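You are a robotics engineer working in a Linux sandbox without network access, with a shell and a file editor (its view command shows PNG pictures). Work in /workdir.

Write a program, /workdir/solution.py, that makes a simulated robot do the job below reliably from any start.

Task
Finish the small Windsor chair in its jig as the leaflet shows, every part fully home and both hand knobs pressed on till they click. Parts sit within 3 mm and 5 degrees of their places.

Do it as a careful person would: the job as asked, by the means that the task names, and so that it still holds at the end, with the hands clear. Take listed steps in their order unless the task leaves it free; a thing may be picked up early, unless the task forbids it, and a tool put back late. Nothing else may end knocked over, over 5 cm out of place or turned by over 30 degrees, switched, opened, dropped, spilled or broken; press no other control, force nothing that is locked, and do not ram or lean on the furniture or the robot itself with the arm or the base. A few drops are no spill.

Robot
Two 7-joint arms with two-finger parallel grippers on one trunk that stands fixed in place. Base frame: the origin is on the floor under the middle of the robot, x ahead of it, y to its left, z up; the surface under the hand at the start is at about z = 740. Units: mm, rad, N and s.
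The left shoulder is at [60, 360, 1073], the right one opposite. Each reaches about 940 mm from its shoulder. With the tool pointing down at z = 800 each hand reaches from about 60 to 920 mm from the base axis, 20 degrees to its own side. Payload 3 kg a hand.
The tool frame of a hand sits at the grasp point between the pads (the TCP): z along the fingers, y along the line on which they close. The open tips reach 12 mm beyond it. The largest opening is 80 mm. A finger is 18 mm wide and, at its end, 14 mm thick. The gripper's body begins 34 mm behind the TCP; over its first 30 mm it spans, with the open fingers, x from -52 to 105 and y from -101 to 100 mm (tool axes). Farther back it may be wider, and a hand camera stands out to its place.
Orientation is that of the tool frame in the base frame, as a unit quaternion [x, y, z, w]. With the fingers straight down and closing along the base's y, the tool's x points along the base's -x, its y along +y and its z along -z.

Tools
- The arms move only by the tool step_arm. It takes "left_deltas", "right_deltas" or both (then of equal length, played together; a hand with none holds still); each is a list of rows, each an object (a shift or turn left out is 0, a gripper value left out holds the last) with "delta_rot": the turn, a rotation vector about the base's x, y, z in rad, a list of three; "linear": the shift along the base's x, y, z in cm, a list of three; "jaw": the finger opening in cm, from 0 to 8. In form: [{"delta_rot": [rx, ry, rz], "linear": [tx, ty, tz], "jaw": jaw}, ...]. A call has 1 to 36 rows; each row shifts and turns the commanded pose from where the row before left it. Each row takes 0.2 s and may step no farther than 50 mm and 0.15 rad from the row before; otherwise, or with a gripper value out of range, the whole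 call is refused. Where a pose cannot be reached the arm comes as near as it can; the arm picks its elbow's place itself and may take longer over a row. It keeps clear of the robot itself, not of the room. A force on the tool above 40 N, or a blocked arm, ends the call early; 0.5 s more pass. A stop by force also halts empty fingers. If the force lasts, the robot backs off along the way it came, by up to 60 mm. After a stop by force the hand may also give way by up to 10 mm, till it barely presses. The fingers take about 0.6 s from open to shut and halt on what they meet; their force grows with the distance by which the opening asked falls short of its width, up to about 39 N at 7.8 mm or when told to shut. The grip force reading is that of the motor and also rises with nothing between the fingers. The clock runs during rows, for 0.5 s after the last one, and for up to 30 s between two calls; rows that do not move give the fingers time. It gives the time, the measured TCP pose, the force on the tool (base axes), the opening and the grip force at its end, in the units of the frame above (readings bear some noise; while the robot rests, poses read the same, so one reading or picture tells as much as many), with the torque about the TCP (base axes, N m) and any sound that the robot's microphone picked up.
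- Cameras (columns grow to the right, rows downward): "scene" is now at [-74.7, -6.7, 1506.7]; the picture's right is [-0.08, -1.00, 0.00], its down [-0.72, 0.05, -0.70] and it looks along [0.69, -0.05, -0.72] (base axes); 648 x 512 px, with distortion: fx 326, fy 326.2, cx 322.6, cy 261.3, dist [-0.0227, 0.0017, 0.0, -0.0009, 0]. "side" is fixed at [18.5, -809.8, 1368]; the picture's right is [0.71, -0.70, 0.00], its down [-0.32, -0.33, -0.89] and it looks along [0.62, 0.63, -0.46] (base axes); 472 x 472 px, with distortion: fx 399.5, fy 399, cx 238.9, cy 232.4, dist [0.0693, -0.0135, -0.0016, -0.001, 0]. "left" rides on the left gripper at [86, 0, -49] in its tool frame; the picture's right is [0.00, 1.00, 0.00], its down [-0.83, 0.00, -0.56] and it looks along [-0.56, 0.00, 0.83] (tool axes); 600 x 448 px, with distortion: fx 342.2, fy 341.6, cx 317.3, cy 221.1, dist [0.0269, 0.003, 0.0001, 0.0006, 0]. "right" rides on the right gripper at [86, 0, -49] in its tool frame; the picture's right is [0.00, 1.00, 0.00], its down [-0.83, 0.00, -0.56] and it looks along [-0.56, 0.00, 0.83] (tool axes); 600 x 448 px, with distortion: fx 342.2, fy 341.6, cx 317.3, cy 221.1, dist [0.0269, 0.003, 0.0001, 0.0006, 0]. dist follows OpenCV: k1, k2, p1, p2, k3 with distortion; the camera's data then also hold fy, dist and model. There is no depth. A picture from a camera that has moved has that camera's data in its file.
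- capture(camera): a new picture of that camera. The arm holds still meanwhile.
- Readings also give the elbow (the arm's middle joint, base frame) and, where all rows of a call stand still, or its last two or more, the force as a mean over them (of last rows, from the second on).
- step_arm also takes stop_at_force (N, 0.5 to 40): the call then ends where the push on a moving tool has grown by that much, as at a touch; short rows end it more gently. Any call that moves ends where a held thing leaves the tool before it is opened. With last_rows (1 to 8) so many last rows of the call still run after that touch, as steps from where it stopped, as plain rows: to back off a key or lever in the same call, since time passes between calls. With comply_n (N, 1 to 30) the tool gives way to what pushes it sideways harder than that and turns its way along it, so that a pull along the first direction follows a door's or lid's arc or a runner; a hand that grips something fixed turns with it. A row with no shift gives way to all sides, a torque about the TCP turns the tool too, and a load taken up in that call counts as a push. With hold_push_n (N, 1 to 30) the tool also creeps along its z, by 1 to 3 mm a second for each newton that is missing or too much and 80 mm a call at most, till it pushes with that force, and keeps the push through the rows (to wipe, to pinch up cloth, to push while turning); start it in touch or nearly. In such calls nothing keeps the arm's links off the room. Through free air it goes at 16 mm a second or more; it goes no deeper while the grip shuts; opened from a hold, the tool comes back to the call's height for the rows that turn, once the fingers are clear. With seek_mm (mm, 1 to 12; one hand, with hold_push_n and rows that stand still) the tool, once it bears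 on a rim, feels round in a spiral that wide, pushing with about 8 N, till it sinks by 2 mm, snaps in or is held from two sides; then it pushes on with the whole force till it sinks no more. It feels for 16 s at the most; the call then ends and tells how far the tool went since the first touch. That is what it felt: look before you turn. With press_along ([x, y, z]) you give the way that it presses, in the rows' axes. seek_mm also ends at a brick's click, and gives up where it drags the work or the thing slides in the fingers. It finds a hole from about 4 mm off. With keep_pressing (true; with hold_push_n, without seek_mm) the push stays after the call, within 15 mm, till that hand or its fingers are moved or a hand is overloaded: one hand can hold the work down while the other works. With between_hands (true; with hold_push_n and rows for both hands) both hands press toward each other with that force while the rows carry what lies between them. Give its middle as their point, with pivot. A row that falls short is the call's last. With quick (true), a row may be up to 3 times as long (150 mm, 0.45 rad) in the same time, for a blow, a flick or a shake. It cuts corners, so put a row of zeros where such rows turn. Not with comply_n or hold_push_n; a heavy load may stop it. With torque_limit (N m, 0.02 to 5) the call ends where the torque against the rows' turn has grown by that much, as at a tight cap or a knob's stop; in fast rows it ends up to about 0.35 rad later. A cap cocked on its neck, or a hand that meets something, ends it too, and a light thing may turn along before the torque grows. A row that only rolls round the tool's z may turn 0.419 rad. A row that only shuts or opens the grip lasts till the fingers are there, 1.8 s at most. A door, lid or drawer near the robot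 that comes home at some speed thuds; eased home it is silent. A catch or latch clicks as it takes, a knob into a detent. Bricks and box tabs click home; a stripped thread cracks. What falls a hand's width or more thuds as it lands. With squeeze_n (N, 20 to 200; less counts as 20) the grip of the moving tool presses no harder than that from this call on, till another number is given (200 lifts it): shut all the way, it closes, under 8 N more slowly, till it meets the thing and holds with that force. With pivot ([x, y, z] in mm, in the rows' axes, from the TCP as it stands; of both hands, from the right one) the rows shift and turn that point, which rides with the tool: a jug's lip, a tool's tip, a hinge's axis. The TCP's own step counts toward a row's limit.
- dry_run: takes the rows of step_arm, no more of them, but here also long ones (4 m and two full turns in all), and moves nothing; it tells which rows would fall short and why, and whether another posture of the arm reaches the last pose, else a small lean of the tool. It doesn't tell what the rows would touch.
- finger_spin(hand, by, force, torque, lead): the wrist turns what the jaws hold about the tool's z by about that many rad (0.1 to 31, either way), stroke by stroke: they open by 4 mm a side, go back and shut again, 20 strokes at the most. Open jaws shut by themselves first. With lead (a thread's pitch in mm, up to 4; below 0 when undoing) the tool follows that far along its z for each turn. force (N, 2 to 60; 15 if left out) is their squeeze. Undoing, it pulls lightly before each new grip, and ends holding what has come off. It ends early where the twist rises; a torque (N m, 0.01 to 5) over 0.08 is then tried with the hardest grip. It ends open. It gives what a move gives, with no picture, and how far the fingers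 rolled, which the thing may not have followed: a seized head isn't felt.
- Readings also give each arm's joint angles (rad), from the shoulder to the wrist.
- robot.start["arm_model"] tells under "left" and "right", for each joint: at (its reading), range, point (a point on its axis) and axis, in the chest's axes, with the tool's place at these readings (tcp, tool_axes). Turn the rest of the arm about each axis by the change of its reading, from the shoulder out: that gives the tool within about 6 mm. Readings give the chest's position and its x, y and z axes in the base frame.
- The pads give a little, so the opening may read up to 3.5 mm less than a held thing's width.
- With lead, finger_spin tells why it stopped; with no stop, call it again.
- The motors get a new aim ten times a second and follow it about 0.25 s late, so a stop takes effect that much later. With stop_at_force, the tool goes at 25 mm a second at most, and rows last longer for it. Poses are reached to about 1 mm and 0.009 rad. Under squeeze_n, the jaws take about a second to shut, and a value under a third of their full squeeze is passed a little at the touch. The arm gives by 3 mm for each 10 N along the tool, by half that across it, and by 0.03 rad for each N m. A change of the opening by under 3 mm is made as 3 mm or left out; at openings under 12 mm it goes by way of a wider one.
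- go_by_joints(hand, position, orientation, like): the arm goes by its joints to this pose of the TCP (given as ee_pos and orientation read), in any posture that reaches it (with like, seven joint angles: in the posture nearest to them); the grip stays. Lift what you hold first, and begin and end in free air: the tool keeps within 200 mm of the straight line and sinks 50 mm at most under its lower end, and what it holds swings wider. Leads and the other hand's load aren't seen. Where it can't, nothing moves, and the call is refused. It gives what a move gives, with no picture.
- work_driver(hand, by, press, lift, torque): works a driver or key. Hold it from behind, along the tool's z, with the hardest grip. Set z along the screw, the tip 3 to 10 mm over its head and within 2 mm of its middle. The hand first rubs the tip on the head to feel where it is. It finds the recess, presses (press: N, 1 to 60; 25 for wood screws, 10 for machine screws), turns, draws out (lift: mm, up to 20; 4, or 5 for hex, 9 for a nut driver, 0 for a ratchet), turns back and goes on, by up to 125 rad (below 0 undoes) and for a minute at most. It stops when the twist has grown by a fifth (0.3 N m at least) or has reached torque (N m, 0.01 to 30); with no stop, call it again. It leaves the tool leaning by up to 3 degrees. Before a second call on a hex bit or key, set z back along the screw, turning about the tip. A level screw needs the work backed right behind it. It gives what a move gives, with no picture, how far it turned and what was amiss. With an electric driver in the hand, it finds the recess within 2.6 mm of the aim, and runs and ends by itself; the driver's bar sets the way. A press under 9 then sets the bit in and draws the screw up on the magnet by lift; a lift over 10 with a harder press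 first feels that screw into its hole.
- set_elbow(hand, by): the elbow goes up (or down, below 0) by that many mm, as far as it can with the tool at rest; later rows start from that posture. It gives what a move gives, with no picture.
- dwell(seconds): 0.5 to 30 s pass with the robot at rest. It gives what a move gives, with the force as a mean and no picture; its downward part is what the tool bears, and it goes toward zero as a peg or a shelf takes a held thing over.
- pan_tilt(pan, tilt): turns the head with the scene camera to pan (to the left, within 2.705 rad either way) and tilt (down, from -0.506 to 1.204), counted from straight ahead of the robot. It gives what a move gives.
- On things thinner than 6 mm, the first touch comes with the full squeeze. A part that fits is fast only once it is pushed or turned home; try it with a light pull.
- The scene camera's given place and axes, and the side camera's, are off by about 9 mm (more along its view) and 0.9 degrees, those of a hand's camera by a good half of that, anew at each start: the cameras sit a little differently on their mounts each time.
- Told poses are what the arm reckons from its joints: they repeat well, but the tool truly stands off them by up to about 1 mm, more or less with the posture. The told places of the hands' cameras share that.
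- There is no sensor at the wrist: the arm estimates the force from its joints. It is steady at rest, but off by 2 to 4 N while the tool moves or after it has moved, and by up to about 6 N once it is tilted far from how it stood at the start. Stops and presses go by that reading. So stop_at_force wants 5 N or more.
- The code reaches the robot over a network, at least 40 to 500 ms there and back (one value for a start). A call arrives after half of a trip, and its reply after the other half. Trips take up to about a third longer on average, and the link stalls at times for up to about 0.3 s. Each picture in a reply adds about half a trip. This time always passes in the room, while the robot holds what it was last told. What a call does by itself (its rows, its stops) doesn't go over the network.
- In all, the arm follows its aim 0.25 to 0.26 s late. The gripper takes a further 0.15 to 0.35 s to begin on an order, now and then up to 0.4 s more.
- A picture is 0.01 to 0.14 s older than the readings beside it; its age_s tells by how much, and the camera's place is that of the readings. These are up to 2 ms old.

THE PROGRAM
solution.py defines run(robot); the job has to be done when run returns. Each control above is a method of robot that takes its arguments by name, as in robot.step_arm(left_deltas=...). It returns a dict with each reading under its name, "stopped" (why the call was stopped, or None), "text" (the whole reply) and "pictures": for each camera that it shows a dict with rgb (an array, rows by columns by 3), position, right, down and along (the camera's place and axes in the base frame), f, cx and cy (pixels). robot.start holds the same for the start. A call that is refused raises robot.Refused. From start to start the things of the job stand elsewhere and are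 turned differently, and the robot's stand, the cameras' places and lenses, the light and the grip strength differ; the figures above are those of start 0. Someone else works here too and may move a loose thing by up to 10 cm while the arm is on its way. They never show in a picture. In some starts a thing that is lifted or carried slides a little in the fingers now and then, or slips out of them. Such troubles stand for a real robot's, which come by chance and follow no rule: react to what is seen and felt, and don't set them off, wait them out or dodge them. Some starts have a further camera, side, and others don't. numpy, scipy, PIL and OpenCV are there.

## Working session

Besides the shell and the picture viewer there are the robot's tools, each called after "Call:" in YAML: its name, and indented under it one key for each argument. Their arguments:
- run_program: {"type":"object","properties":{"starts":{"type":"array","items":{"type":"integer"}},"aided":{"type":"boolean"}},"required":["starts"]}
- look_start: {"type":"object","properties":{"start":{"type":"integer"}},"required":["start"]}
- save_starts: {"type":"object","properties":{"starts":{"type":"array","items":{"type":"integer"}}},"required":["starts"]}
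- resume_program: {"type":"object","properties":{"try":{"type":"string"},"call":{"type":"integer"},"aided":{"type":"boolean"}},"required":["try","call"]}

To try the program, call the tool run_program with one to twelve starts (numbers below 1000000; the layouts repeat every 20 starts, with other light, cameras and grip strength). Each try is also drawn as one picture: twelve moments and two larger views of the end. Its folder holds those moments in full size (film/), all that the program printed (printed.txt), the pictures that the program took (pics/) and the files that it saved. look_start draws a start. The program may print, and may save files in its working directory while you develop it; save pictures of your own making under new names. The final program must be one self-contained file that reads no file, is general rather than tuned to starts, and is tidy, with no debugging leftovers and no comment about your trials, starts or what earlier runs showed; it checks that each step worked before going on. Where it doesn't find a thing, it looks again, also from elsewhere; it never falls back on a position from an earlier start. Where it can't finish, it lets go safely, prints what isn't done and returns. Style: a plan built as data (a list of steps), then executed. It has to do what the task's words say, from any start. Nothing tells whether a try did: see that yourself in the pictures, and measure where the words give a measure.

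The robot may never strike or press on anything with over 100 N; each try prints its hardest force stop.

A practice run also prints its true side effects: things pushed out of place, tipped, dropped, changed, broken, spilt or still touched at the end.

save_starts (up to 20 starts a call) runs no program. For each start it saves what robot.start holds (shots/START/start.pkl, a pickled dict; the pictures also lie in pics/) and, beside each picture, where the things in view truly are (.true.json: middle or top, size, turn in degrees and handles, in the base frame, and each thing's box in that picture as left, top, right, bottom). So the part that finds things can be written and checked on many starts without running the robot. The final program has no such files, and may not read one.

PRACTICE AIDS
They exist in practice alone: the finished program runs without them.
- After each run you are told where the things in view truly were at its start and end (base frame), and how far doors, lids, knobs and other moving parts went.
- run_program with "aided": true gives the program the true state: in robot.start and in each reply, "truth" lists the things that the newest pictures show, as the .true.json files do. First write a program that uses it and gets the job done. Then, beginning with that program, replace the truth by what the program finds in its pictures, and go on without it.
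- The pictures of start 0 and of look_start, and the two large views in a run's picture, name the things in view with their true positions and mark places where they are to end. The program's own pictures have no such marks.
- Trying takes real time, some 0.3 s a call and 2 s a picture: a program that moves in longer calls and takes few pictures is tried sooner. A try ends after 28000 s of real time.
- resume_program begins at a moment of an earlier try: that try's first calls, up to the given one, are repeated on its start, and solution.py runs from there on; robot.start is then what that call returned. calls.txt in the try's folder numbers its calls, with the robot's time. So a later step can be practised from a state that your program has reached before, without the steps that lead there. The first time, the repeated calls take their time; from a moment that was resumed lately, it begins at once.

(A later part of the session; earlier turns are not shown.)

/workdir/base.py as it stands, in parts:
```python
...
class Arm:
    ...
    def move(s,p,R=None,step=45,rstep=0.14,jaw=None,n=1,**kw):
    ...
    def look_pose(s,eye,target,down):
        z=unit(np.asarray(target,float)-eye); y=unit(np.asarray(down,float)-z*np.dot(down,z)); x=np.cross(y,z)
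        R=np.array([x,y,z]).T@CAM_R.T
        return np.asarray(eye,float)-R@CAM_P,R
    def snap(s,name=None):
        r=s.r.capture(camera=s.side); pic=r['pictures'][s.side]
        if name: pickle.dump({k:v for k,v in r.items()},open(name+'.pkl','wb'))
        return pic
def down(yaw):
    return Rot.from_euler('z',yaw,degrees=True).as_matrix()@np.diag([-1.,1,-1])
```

Call:
run_program:
  starts: [2]
  aided: true

```text
start 2: the program ran to its end; ended at 10 s after 11 calls; force stops 0; side effects: none; picture: runs/003_start2/film.png
truly, at the start (base frame, mm): long spindle middle [618.0, 315.0, 835.0], turned -78.0 degrees; long spindle middle [627.0, 271.0, 835.0], turned -78.0 degrees; long spindle middle [636.0, 227.0, 835.0], turned -78.0 degrees; long spindle middle [645.0, 183.0, 835.0], turned -78.0 degrees; long spindle middle [654.0, 139.0, 835.0], turned -78.0 degrees; short spindle middle [569.0, 282.0, 789.0], turned -78.0 degrees; short spindle middle [578.0, 238.0, 789.0], turned -78.0 degrees; short spindle middle [587.0, 194.0, 789.0], turned -78.0 degrees; short spindle middle [596.0, 150.0, 789.0], turned -78.0 degrees; arm post middle [519.0, 249.0, 793.0], turned -78.0 degrees; arm post middle [538.0, 161.0, 793.0], turned -78.0 degrees; bent arm rail middle [645.0, -367.0, 758.0], turned -88.0 degrees; curved crest rail middle [462.0, -278.0, 755.0], turned 37.0 degrees; walnut leg wedge middle [424.0, 174.0, 759.0], turned -103.0 degrees; walnut leg wedge middle [416.0, 135.0, 759.0], turned -103.0 degrees; walnut leg wedge middle [407.0, 96.0, 759.0], turned -103.0 degrees
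truly, at the end (base frame, mm): long spindle middle [618.0, 315.0, 835.0], turned -78.0 degrees; long spindle middle [627.0, 271.0, 835.0], turned -78.0 degrees; long spindle middle [636.0, 227.0, 835.0], turned -78.0 degrees; long spindle middle [645.0, 183.0, 835.0], turned -78.0 degrees; long spindle middle [654.0, 139.0, 835.0], turned -78.0 degrees; short spindle middle [569.0, 282.0, 789.0], turned -78.0 degrees; short spindle middle [578.0, 238.0, 789.0], turned -78.0 degrees; short spindle middle [587.0, 194.0, 789.0], turned -78.0 degrees; short spindle middle [596.0, 150.0, 789.0], turned -78.0 degrees; arm post middle [519.0, 249.0, 793.0], turned -78.0 degrees; arm post middle [538.0, 161.0, 793.0], turned -78.0 degrees; bent arm rail middle [645.0, -367.0, 758.0], turned -88.0 degrees; curved crest rail middle [462.0, -278.0, 755.0], turned 37.0 degrees; walnut leg wedge middle [424.0, 174.0, 759.0], turned -103.0 degrees; walnut leg wedge middle [416.0, 135.0, 759.0], turned -103.0 degrees; walnut leg wedge middle [407.0, 96.0, 759.0], turned -103.0 degrees
'yaw': -88.0, 'tilt': 0, 'foot_top_z': [752.0, 764.0]}
{'name': 'curved crest rail', 'centre': [462.0, -278.0, 755.0], 'size': [160.0, 54.0, 30.0], 'yaw': 37.0, 'tilt': 0, 'foot_top_z': [740.0, 770.0]}
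{'name': 'walnut leg wedge', 'centre': [424.0, 174.0, 759.0], 'size': [14.0, 5.0, 29.0], 'yaw': -103.0, 'tilt': 0, 'foot_top_z': [745.0, 774.0]}
{'name': 'walnut leg wedge', 'centre': [416.0, 135.0, 759.0], 'size': [14.0, 5.0, 29.0], 'yaw': -103.0, 'tilt': 0, 'foot_top_z': [745.0, 774.0]}
{'name': 'walnut leg wedge', 'centre': [407.0, 96.0, 759.0], 'size': [14.0, 5.0, 29.0], 'yaw': -103.0, 'tilt': 0, 'foot_top_z': [745.0, 774.0]}
right move [ 600 -300 1080] err [-0.1  1.1  0.2] 0.0 F [-1.0, -0.2, -0.6] open 80.1 None []
t: 2.3
left_ee_pos: [582.1, 346.3, 1171.9]
left_orientation: [0.0, 1.0, 0.0, 0.0]
left_contact_force: [-0.8, -2.9, -0.4]
left_wrist_torque: [0.08, 0.02, 0.03]
left_opening: 80.1
left_gripper_force: 0.1
left_joint angles: [0.037, -0.127, -0.009, 1.955, -0.002, 1.314, 0.028]
left_elbow: [102.0, 359.2, 1397.0]
right_ee_pos: [599.9, -298.9, 1080.2]
right_orientation: [0.0, 1.0, 0.0, 0.0]
right_contact_force: [-1.0, -0.2, -0.6]
right_wrist_torque: [0.04, -0.06, -0.03]
right_opening: 80.1
right_gripper_force: 0.0
right_joint angles: [0.136, -0.019, -0.024, 2.068, 0.0, 1.093, 0.113]
right_elbow: [136.2, -352.0, 1389.7]
right joints allow a turn about the tool's z of: [1.92, -3.665]
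chest position: [-0.1, 0.2, 1072.8]
chest axes: [[1.0, 0.0, 0.0], [0.0, 1.0, 0.0], [0.0, 0.0, 1.0]]
head pan, tilt: [-0.063, 0.84]
dict_keys(['stopped', 'text', 't', 'left_ee_pos', 'left_orientation', 'left_contact_force', 'left_wrist_torque', 'left_opening', 'left_gripper_force', 'left_joint angles', 'left_elbow', 'right_ee_pos', 'right_orientation', 'right_contact_force', 'right_wrist_torque', 'right_opening', 'right_gripper_force', 'right_joint angles', 'right_elbow', "right joints allow a turn about the tool's z of", 'chest position', 'chest axes', 'head pan, tilt', 'truth', 'pictures'])
right move [ 677.5 -333.9 1033.4] err [ 0.  -0.  -0.3] 0.002 F [-0.4, -0.5, -0.5] open 80.1 None []
right move [ 763.3 -240.  1018.1] err [-0.2  0.3 -0.1] 0.005 F [-0.1, 1.3, 1.2] open 80.1 None []
right move [ 753.1 -435.3 1018.2] err [0.7 0.9 0.3] 0.004 F [-0.4, 1.3, 1.6] open 80.1 None []
right move [ 736.1 -435.7  947.1] err [ 0.5 -0.1  0.7] 0.005 F [0.1, 1.1, 0.8] open 80.1 None []
right move [ 744.  -248.9  961. ] err [ 0.4 -0.3  0.5] 0.006 F [1.1, -0.4, -0.1] open 80.1 None []
```

```bash
cd /workdir; ls -R runs/003_start2; ls; cat runs/003_start2/printed.txt | head -5; cat runs/003_start2/calls.txt | cut -c1-300
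```

```text
runs/003_start2:
calls.txt
film
film.png
leaf0.pkl
leaf1.pkl
leaf2.pkl
leaf3.pkl
leaf4.pkl
pics
printed.txt
solution.py

runs/003_start2/film:
00_0s.png
01_0s.png
02_0s.png
03_6s.png
04_6s.png
05_6s.png
06_6s.png
07_6s.png
08_6s.png
09_10s.png
10_10s.png
11_10s.png

runs/003_start2/pics:
000_left.json
000_left.png
000_right.json
000_right.png
000_scene.json
000_scene.png
000_side.json
000_side.png
003_right.json
003_right.png
006_right.json
006_right.png
008_right.json
008_right.png
010_right.json
010_right.png
012_right.json
012_right.png
base.py
pics
runs
shots
solution.py
start0
tr.py
v
/workdir/runs/003_start2
{'name': 'long spindle', 'centre': [618.0, 315.0, 835.0], 'size': [12.0, 12.0, 178.0], 'yaw': -78.0, 'tilt': 0, 'foot_top_z': [746.0, 924.0]}
{'name': 'long spindle', 'centre': [627.0, 271.0, 835.0], 'size': [12.0, 12.0, 178.0], 'yaw': -78.0, 'tilt': 0, 'foot_top_z': [746.0, 924.0]}
{'name': 'long spindle', 'centre': [636.0, 227.0, 835.0], 'size': [12.0, 12.0, 178.0], 'yaw': -78.0, 'tilt': 0, 'foot_top_z': [746.0, 924.0]}
{'name': 'long spindle', 'centre': [645.0, 183.0, 835.0], 'size': [12.0, 12.0, 178.0], 'yaw': -78.0, 'tilt': 0, 'foot_top_z': [746.0, 924.0]}
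1 2.3 s step_arm
2 4.4 s step_arm
3 4.5 s capture
4 5.7 s step_arm
5 5.8 s capture
6 7.4 s step_arm
7 7.5 s capture
8 8.5 s step_arm
9 8.6 s capture
10 10.2 s step_arm
11 10.3 s capture
```

```bash
cd /workdir; python3 -c "
import cv2,numpy as np
for n in ['003','006','008','010','012']:
    im=cv2.imread(f'runs/003_start2/pics/{n}_right.png')[::-1,::-1]
    cv2.imwrite(f'v/l{n}.png',cv2.resize(im,None,fx=2.2,fy=2.2,interpolation=cv2.INTER_CUBIC))
"
```

```text
(no output)
```

View /workdir/v/l003.png

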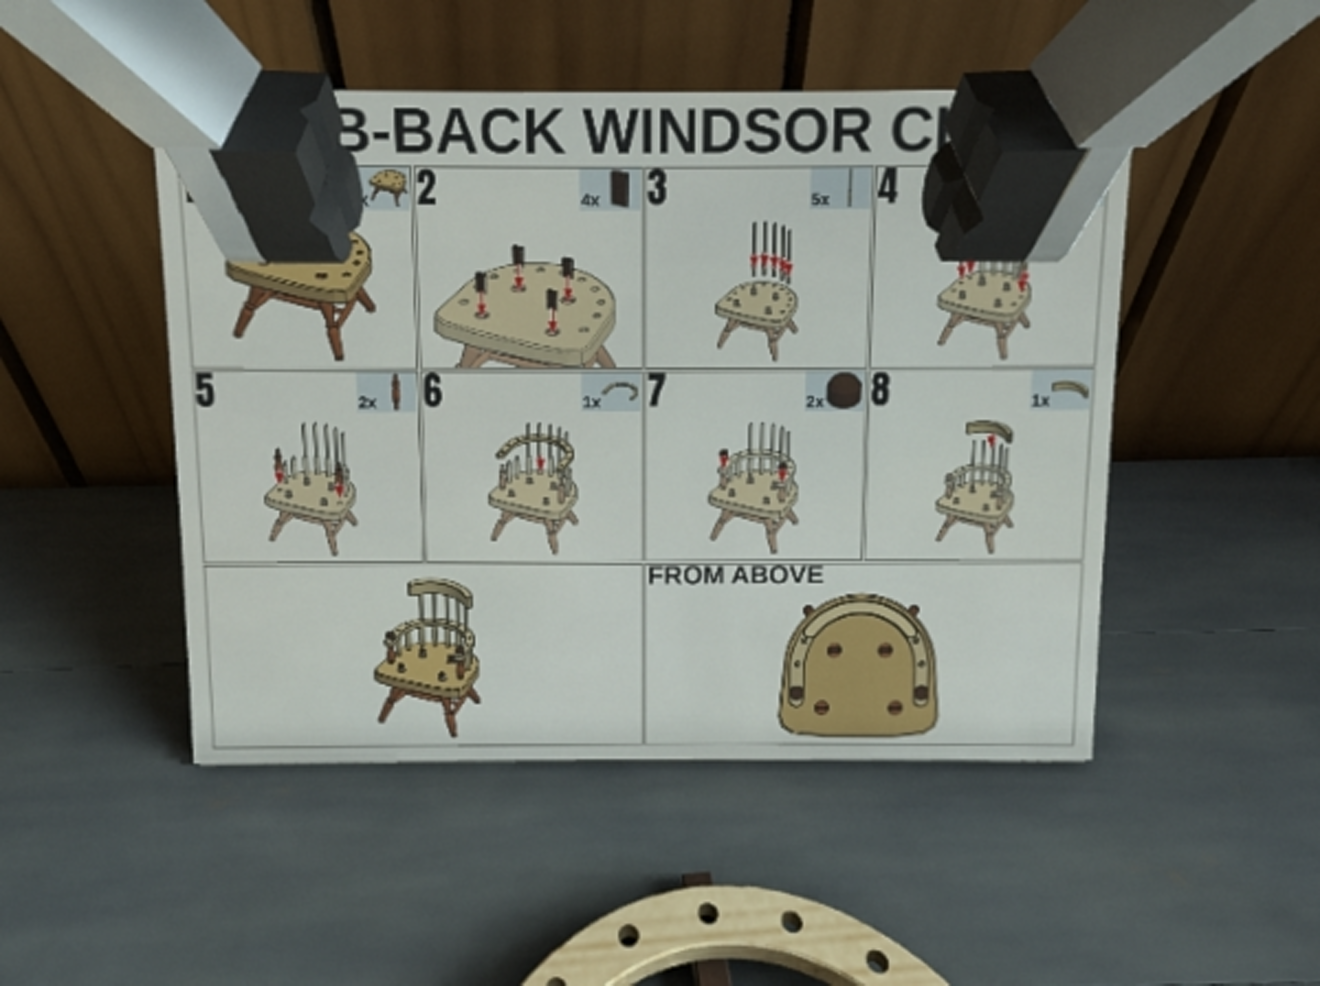

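View /workdir/v/l006.png

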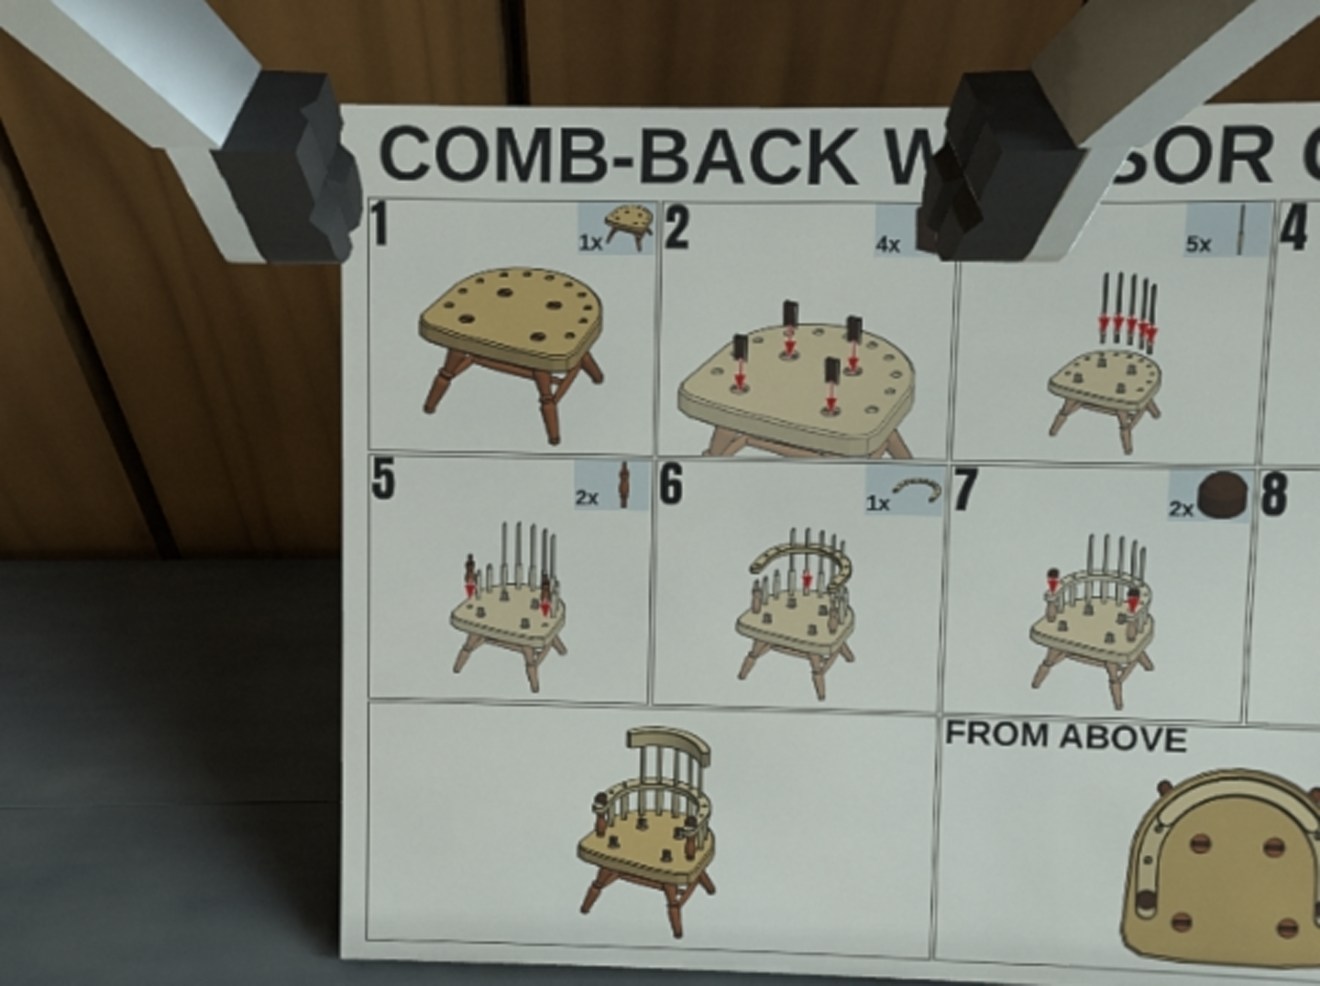

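View /workdir/v/l008.png

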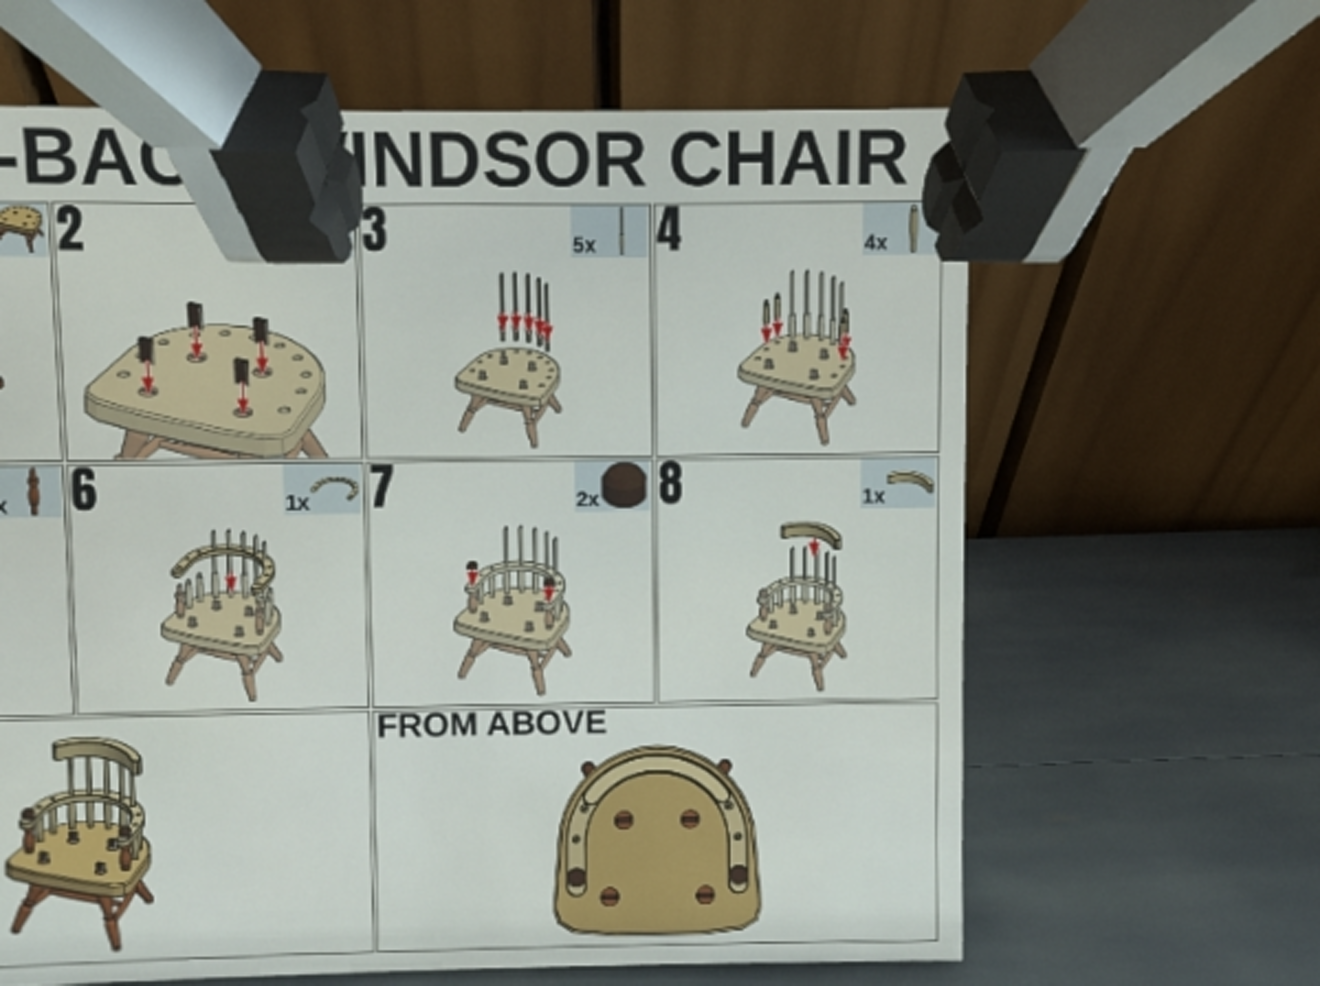

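```bash
cd /workdir; python3 -c "
import pickle,numpy as np,cv2
P=pickle.load(open('shots/2/start.pkl','rb'))['pictures']
def ray(p,u,v):
    return p['along']+p['right']*(u-p['cx'])/p['f']+p['down']*(v-p['cy'])/p['fy']
p=P['right']
for u,v in [(383,45),(458,44),(409,110)]:
    d=ray(p,u,v); print(p['position']+d*(875-p['position'][2])/d[2])
p=P['scene']
cv2.imwrite('v/a.png',cv2.resize(p['rgb'][130:380,120:560,::-1],None,fx=3,fy=3,interpolation=cv2.INTER_CUBIC))
for u,v in [(1212-880+120,174+130),(1203-880+120,160+130)]:
    d=ray(p,u,v); print(p['position']+d*(748-p['position'][2])/d[2])
"
```

```text
[604.3153688  -89.52189413 875.        ]
[603.48151112 -17.87735148 875.        ]
[666.10005488 -55.31577535 875.        ]
[ 414.79993392 -403.12939133  748.        ]
[ 464.73399634 -393.17360955  748.        ]
```

View /workdir/v/a.png

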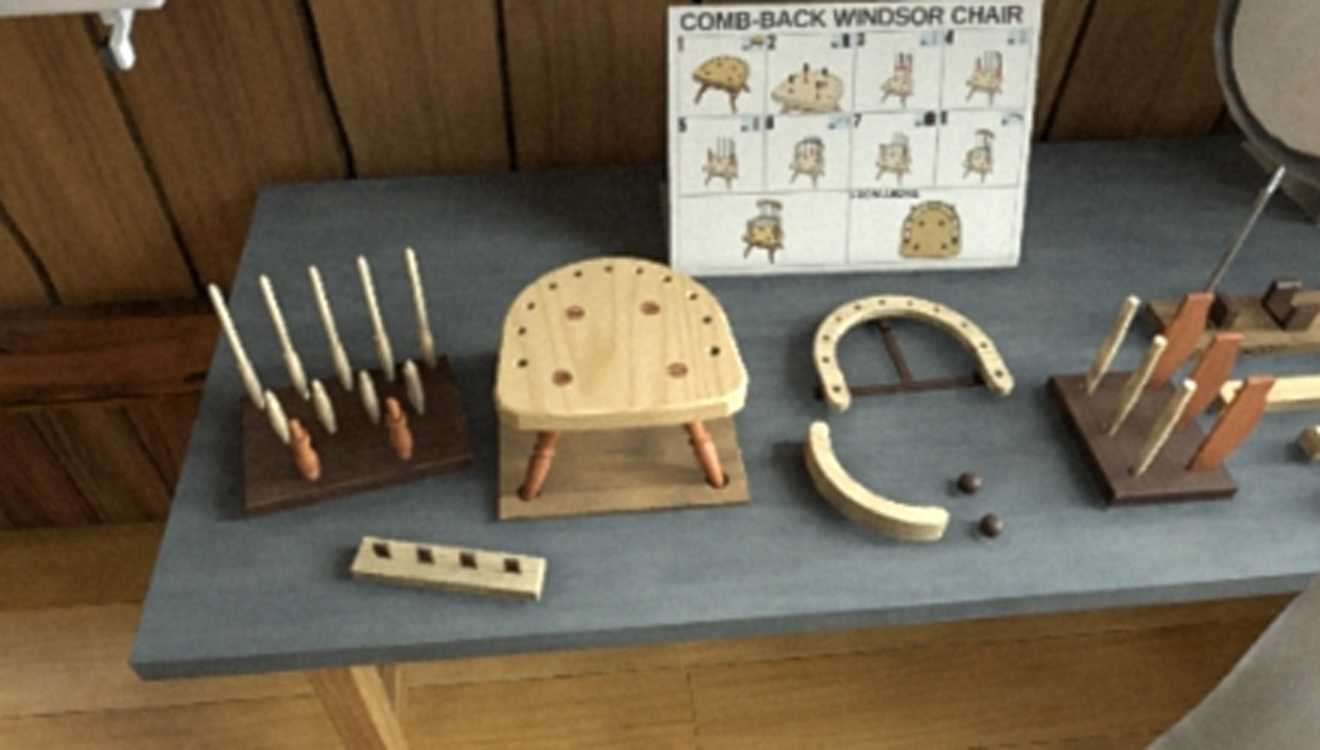

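```bash
cd /workdir; cat base.py > solution.py; cat >> solution.py <<'E'
def run(robot):
    L=Arm(robot,'left'); R=Arm(robot,'right')
    R.move([500,-450,1150])
    def orbit(A,name,tg,views):
        tg=np.array(tg,float)
        for i,(az,el,d) in enumerate(views):
            a,e=np.radians([az,el]); h=np.array([np.cos(a),np.sin(a),0])
            z=h*np.cos(e)-np.array([0,0,1])*np.sin(e)
            dn=h*np.sin(e)+np.array([0,0,1])*np.cos(e)
            p,M=A.look_pose(tg-z*d,tg,dn)
            A.move(p,M); A.snap('%s%d'%(name,i))
    orbit(L,'cl',[580,-54,875],[(0,90,230),(0,56,230),(-45,60,230),(-90,60,230),(-90,88,200),(-135,60,230),(45,60,230),(0,80,160)])
    L.move([500,150,1100],down(0))
    orbit(L,'rack',[590,220,830],[(10,60,280),(10,25,260),(10,90,300),(-40,50,250)])
    L.move([500,200,1050],down(0))
    orbit(L,'wedge',[412,115,765],[(-13,90,160),(-13,50,150),(-103,50,160)])
    L.move([500,450,1150],down(0))
    orbit(R,'cr',[580,-54,875],[(0,90,230),(0,56,230),(45,60,230),(90,60,230),(90,88,200),(135,60,230),(-45,60,230),(0,80,160)])
    R.move([500,-300,1100],down(0))
    orbit(R,'rail',[645,-367,764],[(0,90,220),(0,55,220),(-60,55,220)])
    orbit(R,'crest',[462,-278,760],[(0,90,180),(0,55,180),(-53,45,180)])
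    orbit(R,'knob',[440,-398,750],[(0,90,150),(0,45,150)])
E
```

```text
(no output)
```

Call:
run_program:
  starts: [2]

```text
start 2: the program ran to its end; ended at 84 s after 67 calls; force stops 1, the hardest at 40 N; side effects: none; picture: runs/004_start2/film.png
truly, at the start (base frame, mm): long spindle middle [618.0, 315.0, 835.0], turned -78.0 degrees; long spindle middle [627.0, 271.0, 835.0], turned -78.0 degrees; long spindle middle [636.0, 227.0, 835.0], turned -78.0 degrees; long spindle middle [645.0, 183.0, 835.0], turned -78.0 degrees; long spindle middle [654.0, 139.0, 835.0], turned -78.0 degrees; short spindle middle [569.0, 282.0, 789.0], turned -78.0 degrees; short spindle middle [578.0, 238.0, 789.0], turned -78.0 degrees; short spindle middle [587.0, 194.0, 789.0], turned -78.0 degrees; short spindle middle [596.0, 150.0, 789.0], turned -78.0 degrees; arm post middle [519.0, 249.0, 793.0], turned -78.0 degrees; arm post middle [538.0, 161.0, 793.0], turned -78.0 degrees; bent arm rail middle [645.0, -367.0, 758.0], turned -88.0 degrees; curved crest rail middle [462.0, -278.0, 755.0], turned 37.0 degrees; walnut leg wedge middle [424.0, 174.0, 759.0], turned -103.0 degrees; walnut leg wedge middle [416.0, 135.0, 759.0], turned -103.0 degrees; walnut leg wedge middle [407.0, 96.0, 759.0], turned -103.0 degrees
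truly, at the end (base frame, mm): long spindle middle [618.0, 315.0, 835.0], turned -78.0 degrees; long spindle middle [627.0, 271.0, 835.0], turned -78.0 degrees; long spindle middle [636.0, 227.0, 835.0], turned -78.0 degrees; long spindle middle [645.0, 183.0, 835.0], turned -78.0 degrees; long spindle middle [654.0, 139.0, 835.0], turned -78.0 degrees; short spindle middle [569.0, 282.0, 789.0], turned -78.0 degrees; short spindle middle [578.0, 238.0, 789.0], turned -78.0 degrees; short spindle middle [587.0, 194.0, 789.0], turned -78.0 degrees; short spindle middle [596.0, 150.0, 789.0], turned -78.0 degrees; arm post middle [519.0, 249.0, 793.0], turned -78.0 degrees; arm post middle [538.0, 161.0, 793.0], turned -78.0 degrees; bent arm rail middle [645.0, -367.0, 758.0], turned -88.0 degrees; curved crest rail middle [462.0, -278.0, 755.0], turned 37.0 degrees; walnut leg wedge middle [424.0, 174.0, 759.0], turned -103.0 degrees; walnut leg wedge middle [416.0, 135.0, 759.0], turned -103.0 degrees; walnut leg wedge middle [407.0, 96.0, 759.0], turned -103.0 degrees
9 F [1.7, -3.3, 1.0] open 80.1 None []
left move [ 632.8  227.5 1041.1] err [ 1.   0.4 -0.2] 0.009 F [-0.4, -3.1, -1.3] open 80.1 None []
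left move [536.2 265.1 981.3] err [0.3 1.1 0.7] 0.003 F [0.5, -3.3, 0.2] open 80.1 None []
left move [ 500  200 1050] err [ 0.4 -0.3  0.5] 0.007 F [0.1, -1.2, -1.0] open 80.1 None []
left move [454.4 105.2 836.1] err [0.7 2.7 6.2] 0.019 F [-1.7, -3.9, -1.8] open 80.1 stopped in row 6 (left hand): the force on the tool passed its limit at 40 N (the readings are from after the stop); the commanded pose is now the measured one []
left move [406.2 116.3 839.7] err [0.7 0.7 0.8] 0.001 F [0.7, -2.3, -1.4] open 80.1 None []
left move [414.8 127.1 847.4] err [0.7 0.1 0. ] 0.004 F [-0.6, -3.6, -2.0] open 80.1 None []
left move [ 500  450 1150] err [ 1.9 -0.9  0.4] 0.004 F [1.4, -4.5, -1.1] open 80.1 None []
right move [ 623.5  -54.  1016.1] err [-1.2  1.   1.3] 0.006 F [0.9, -0.9, 0.2] open 80.1 None []
right move [ 537.2  -54.  1016.3] err [-1.1  0.3  0.1] 0.006 F [0.1, -0.4, 1.0] open 80.1 None []
right move [ 556.7  -77.3 1018.9] err [-0.4 -0.4 -0.3] 0.006 F [-0.3, 1.1, 0.6] open 80.1 None []
right move [ 580.   -86.9 1018.9] err [ 0.1  0.2 -0.3] 0.001 F [-0.1, 1.3, 0.5] open 80.1 None []
right move [580.  -14.4 987.5] err [-0.3  0.6  0.3] 0.005 F [-2.2, 0.6, 0.8] open 80.1 None []
right move [ 603.3  -77.3 1018.9] err [-0.6  0.4  0.6] 0.009 F [-1.1, 0.0, 0.7] open 80.1 None []
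right move [ 556.7  -30.7 1018.9] err [0.1 0.  0.3] 0.007 F [-0.2, -0.2, -0.5] open 80.1 None []
right move [610.5 -54.  952.5] err [ 0.2 -0.4  0.1] 0.002 F [1.2, 1.0, 0.1] open 80.1 None []
right move [ 500 -300 1100] err [-0.1  0.6 -0.7] 0.004 F [1.2, 0.3, 0.6] open 80.1 None []
right move [ 688.5 -367.   895.1] err [ 0.  -0.3  1.2] 0.002 F [0.4, 0.3, 0.4] open 80.1 None []
right move [ 605.4 -367.   896.3] err [-0.5  0.2 -0.6] 0.003 F [-0.7, 0.4, 1.1] open 80.1 None []
right move [ 625.2 -332.7  896.3] err [ 0.5  0.  -0.1] 0.005 F [0.1, -1.1, 0.2] open 80.1 None []
right move [ 505.5 -278.   851.1] err [ 0.5  0.1 -0.3] 0.006 F [-0.1, 0.9, -0.3] open 80.1 None []
right move [ 445.4 -278.   859.5] err [ 0.2  0.5 -0.3] 0.008 F [-0.6, 1.1, -0.3] open 80.1 None []
right move [ 441.7 -251.1  855.1] err [ 0.6 -0.2 -0.1] 0.005 F [-1.5, 0.5, 0.4] open 80.1 None []
right move [ 483.5 -398.   811.1] err [-0.2  0.1  0.4] 0.004 F [0.0, -0.5, -0.4] open 80.1 None []
right move [ 427.6 -398.   823.9] err [ 0.5 -0.2 -0.3] 0.005 F [-0.7, -0.2, 1.1] open 80.1 None []
```

```bash
cd /workdir; cat > mont.py <<'E'
import cv2,numpy as np,pickle,sys
def load(f,cam=None):
    if f.endswith('.png'): return cv2.imread(f)
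    r=pickle.load(open(f,'rb')); p=r['pictures'] if 'pictures' in r else {'x':r}
    return np.ascontiguousarray(list(p.values())[0]['rgb'][:,:,::-1])
def mont(ims,out,cols=3,s=1.0,flip=True):
    ims=[cv2.resize(i[::-1,::-1] if flip else i,None,fx=s,fy=s,interpolation=cv2.INTER_CUBIC) for i in ims]
    h=max(i.shape[0] for i in ims); w=max(i.shape[1] for i in ims)
    ims=[cv2.copyMakeBorder(i,0,h-i.shape[0],0,w-i.shape[1],cv2.BORDER_CONSTANT) for i in ims]
    while len(ims)%cols: ims.append(np.zeros_like(ims[0]))
    cv2.imwrite(out,np.vstack([np.hstack(ims[i:i+cols]) for i in range(0,len(ims),cols)]))
if __name__=='__main__':
    out,cols,s=sys.argv[1],int(sys.argv[2]),float(sys.argv[3])
    mont([load(f) for f in sys.argv[4:]],out,cols,abs(s),s>0)
E
D=runs/004_start2; python3 mont.py v/a.png 2 1.4 $D/cl0.pkl $D/cl1.pkl $D/cl3.pkl $D/cl7.pkl; python3 mont.py v/b.png 2 1.4 $D/rack?.pkl;  python3 mont.py v/c.png 3 1.0 $D/wedge?.pkl $D/rail?.pkl $D/crest?.pkl $D/knob?.pkl
```

```text
(no output)
```

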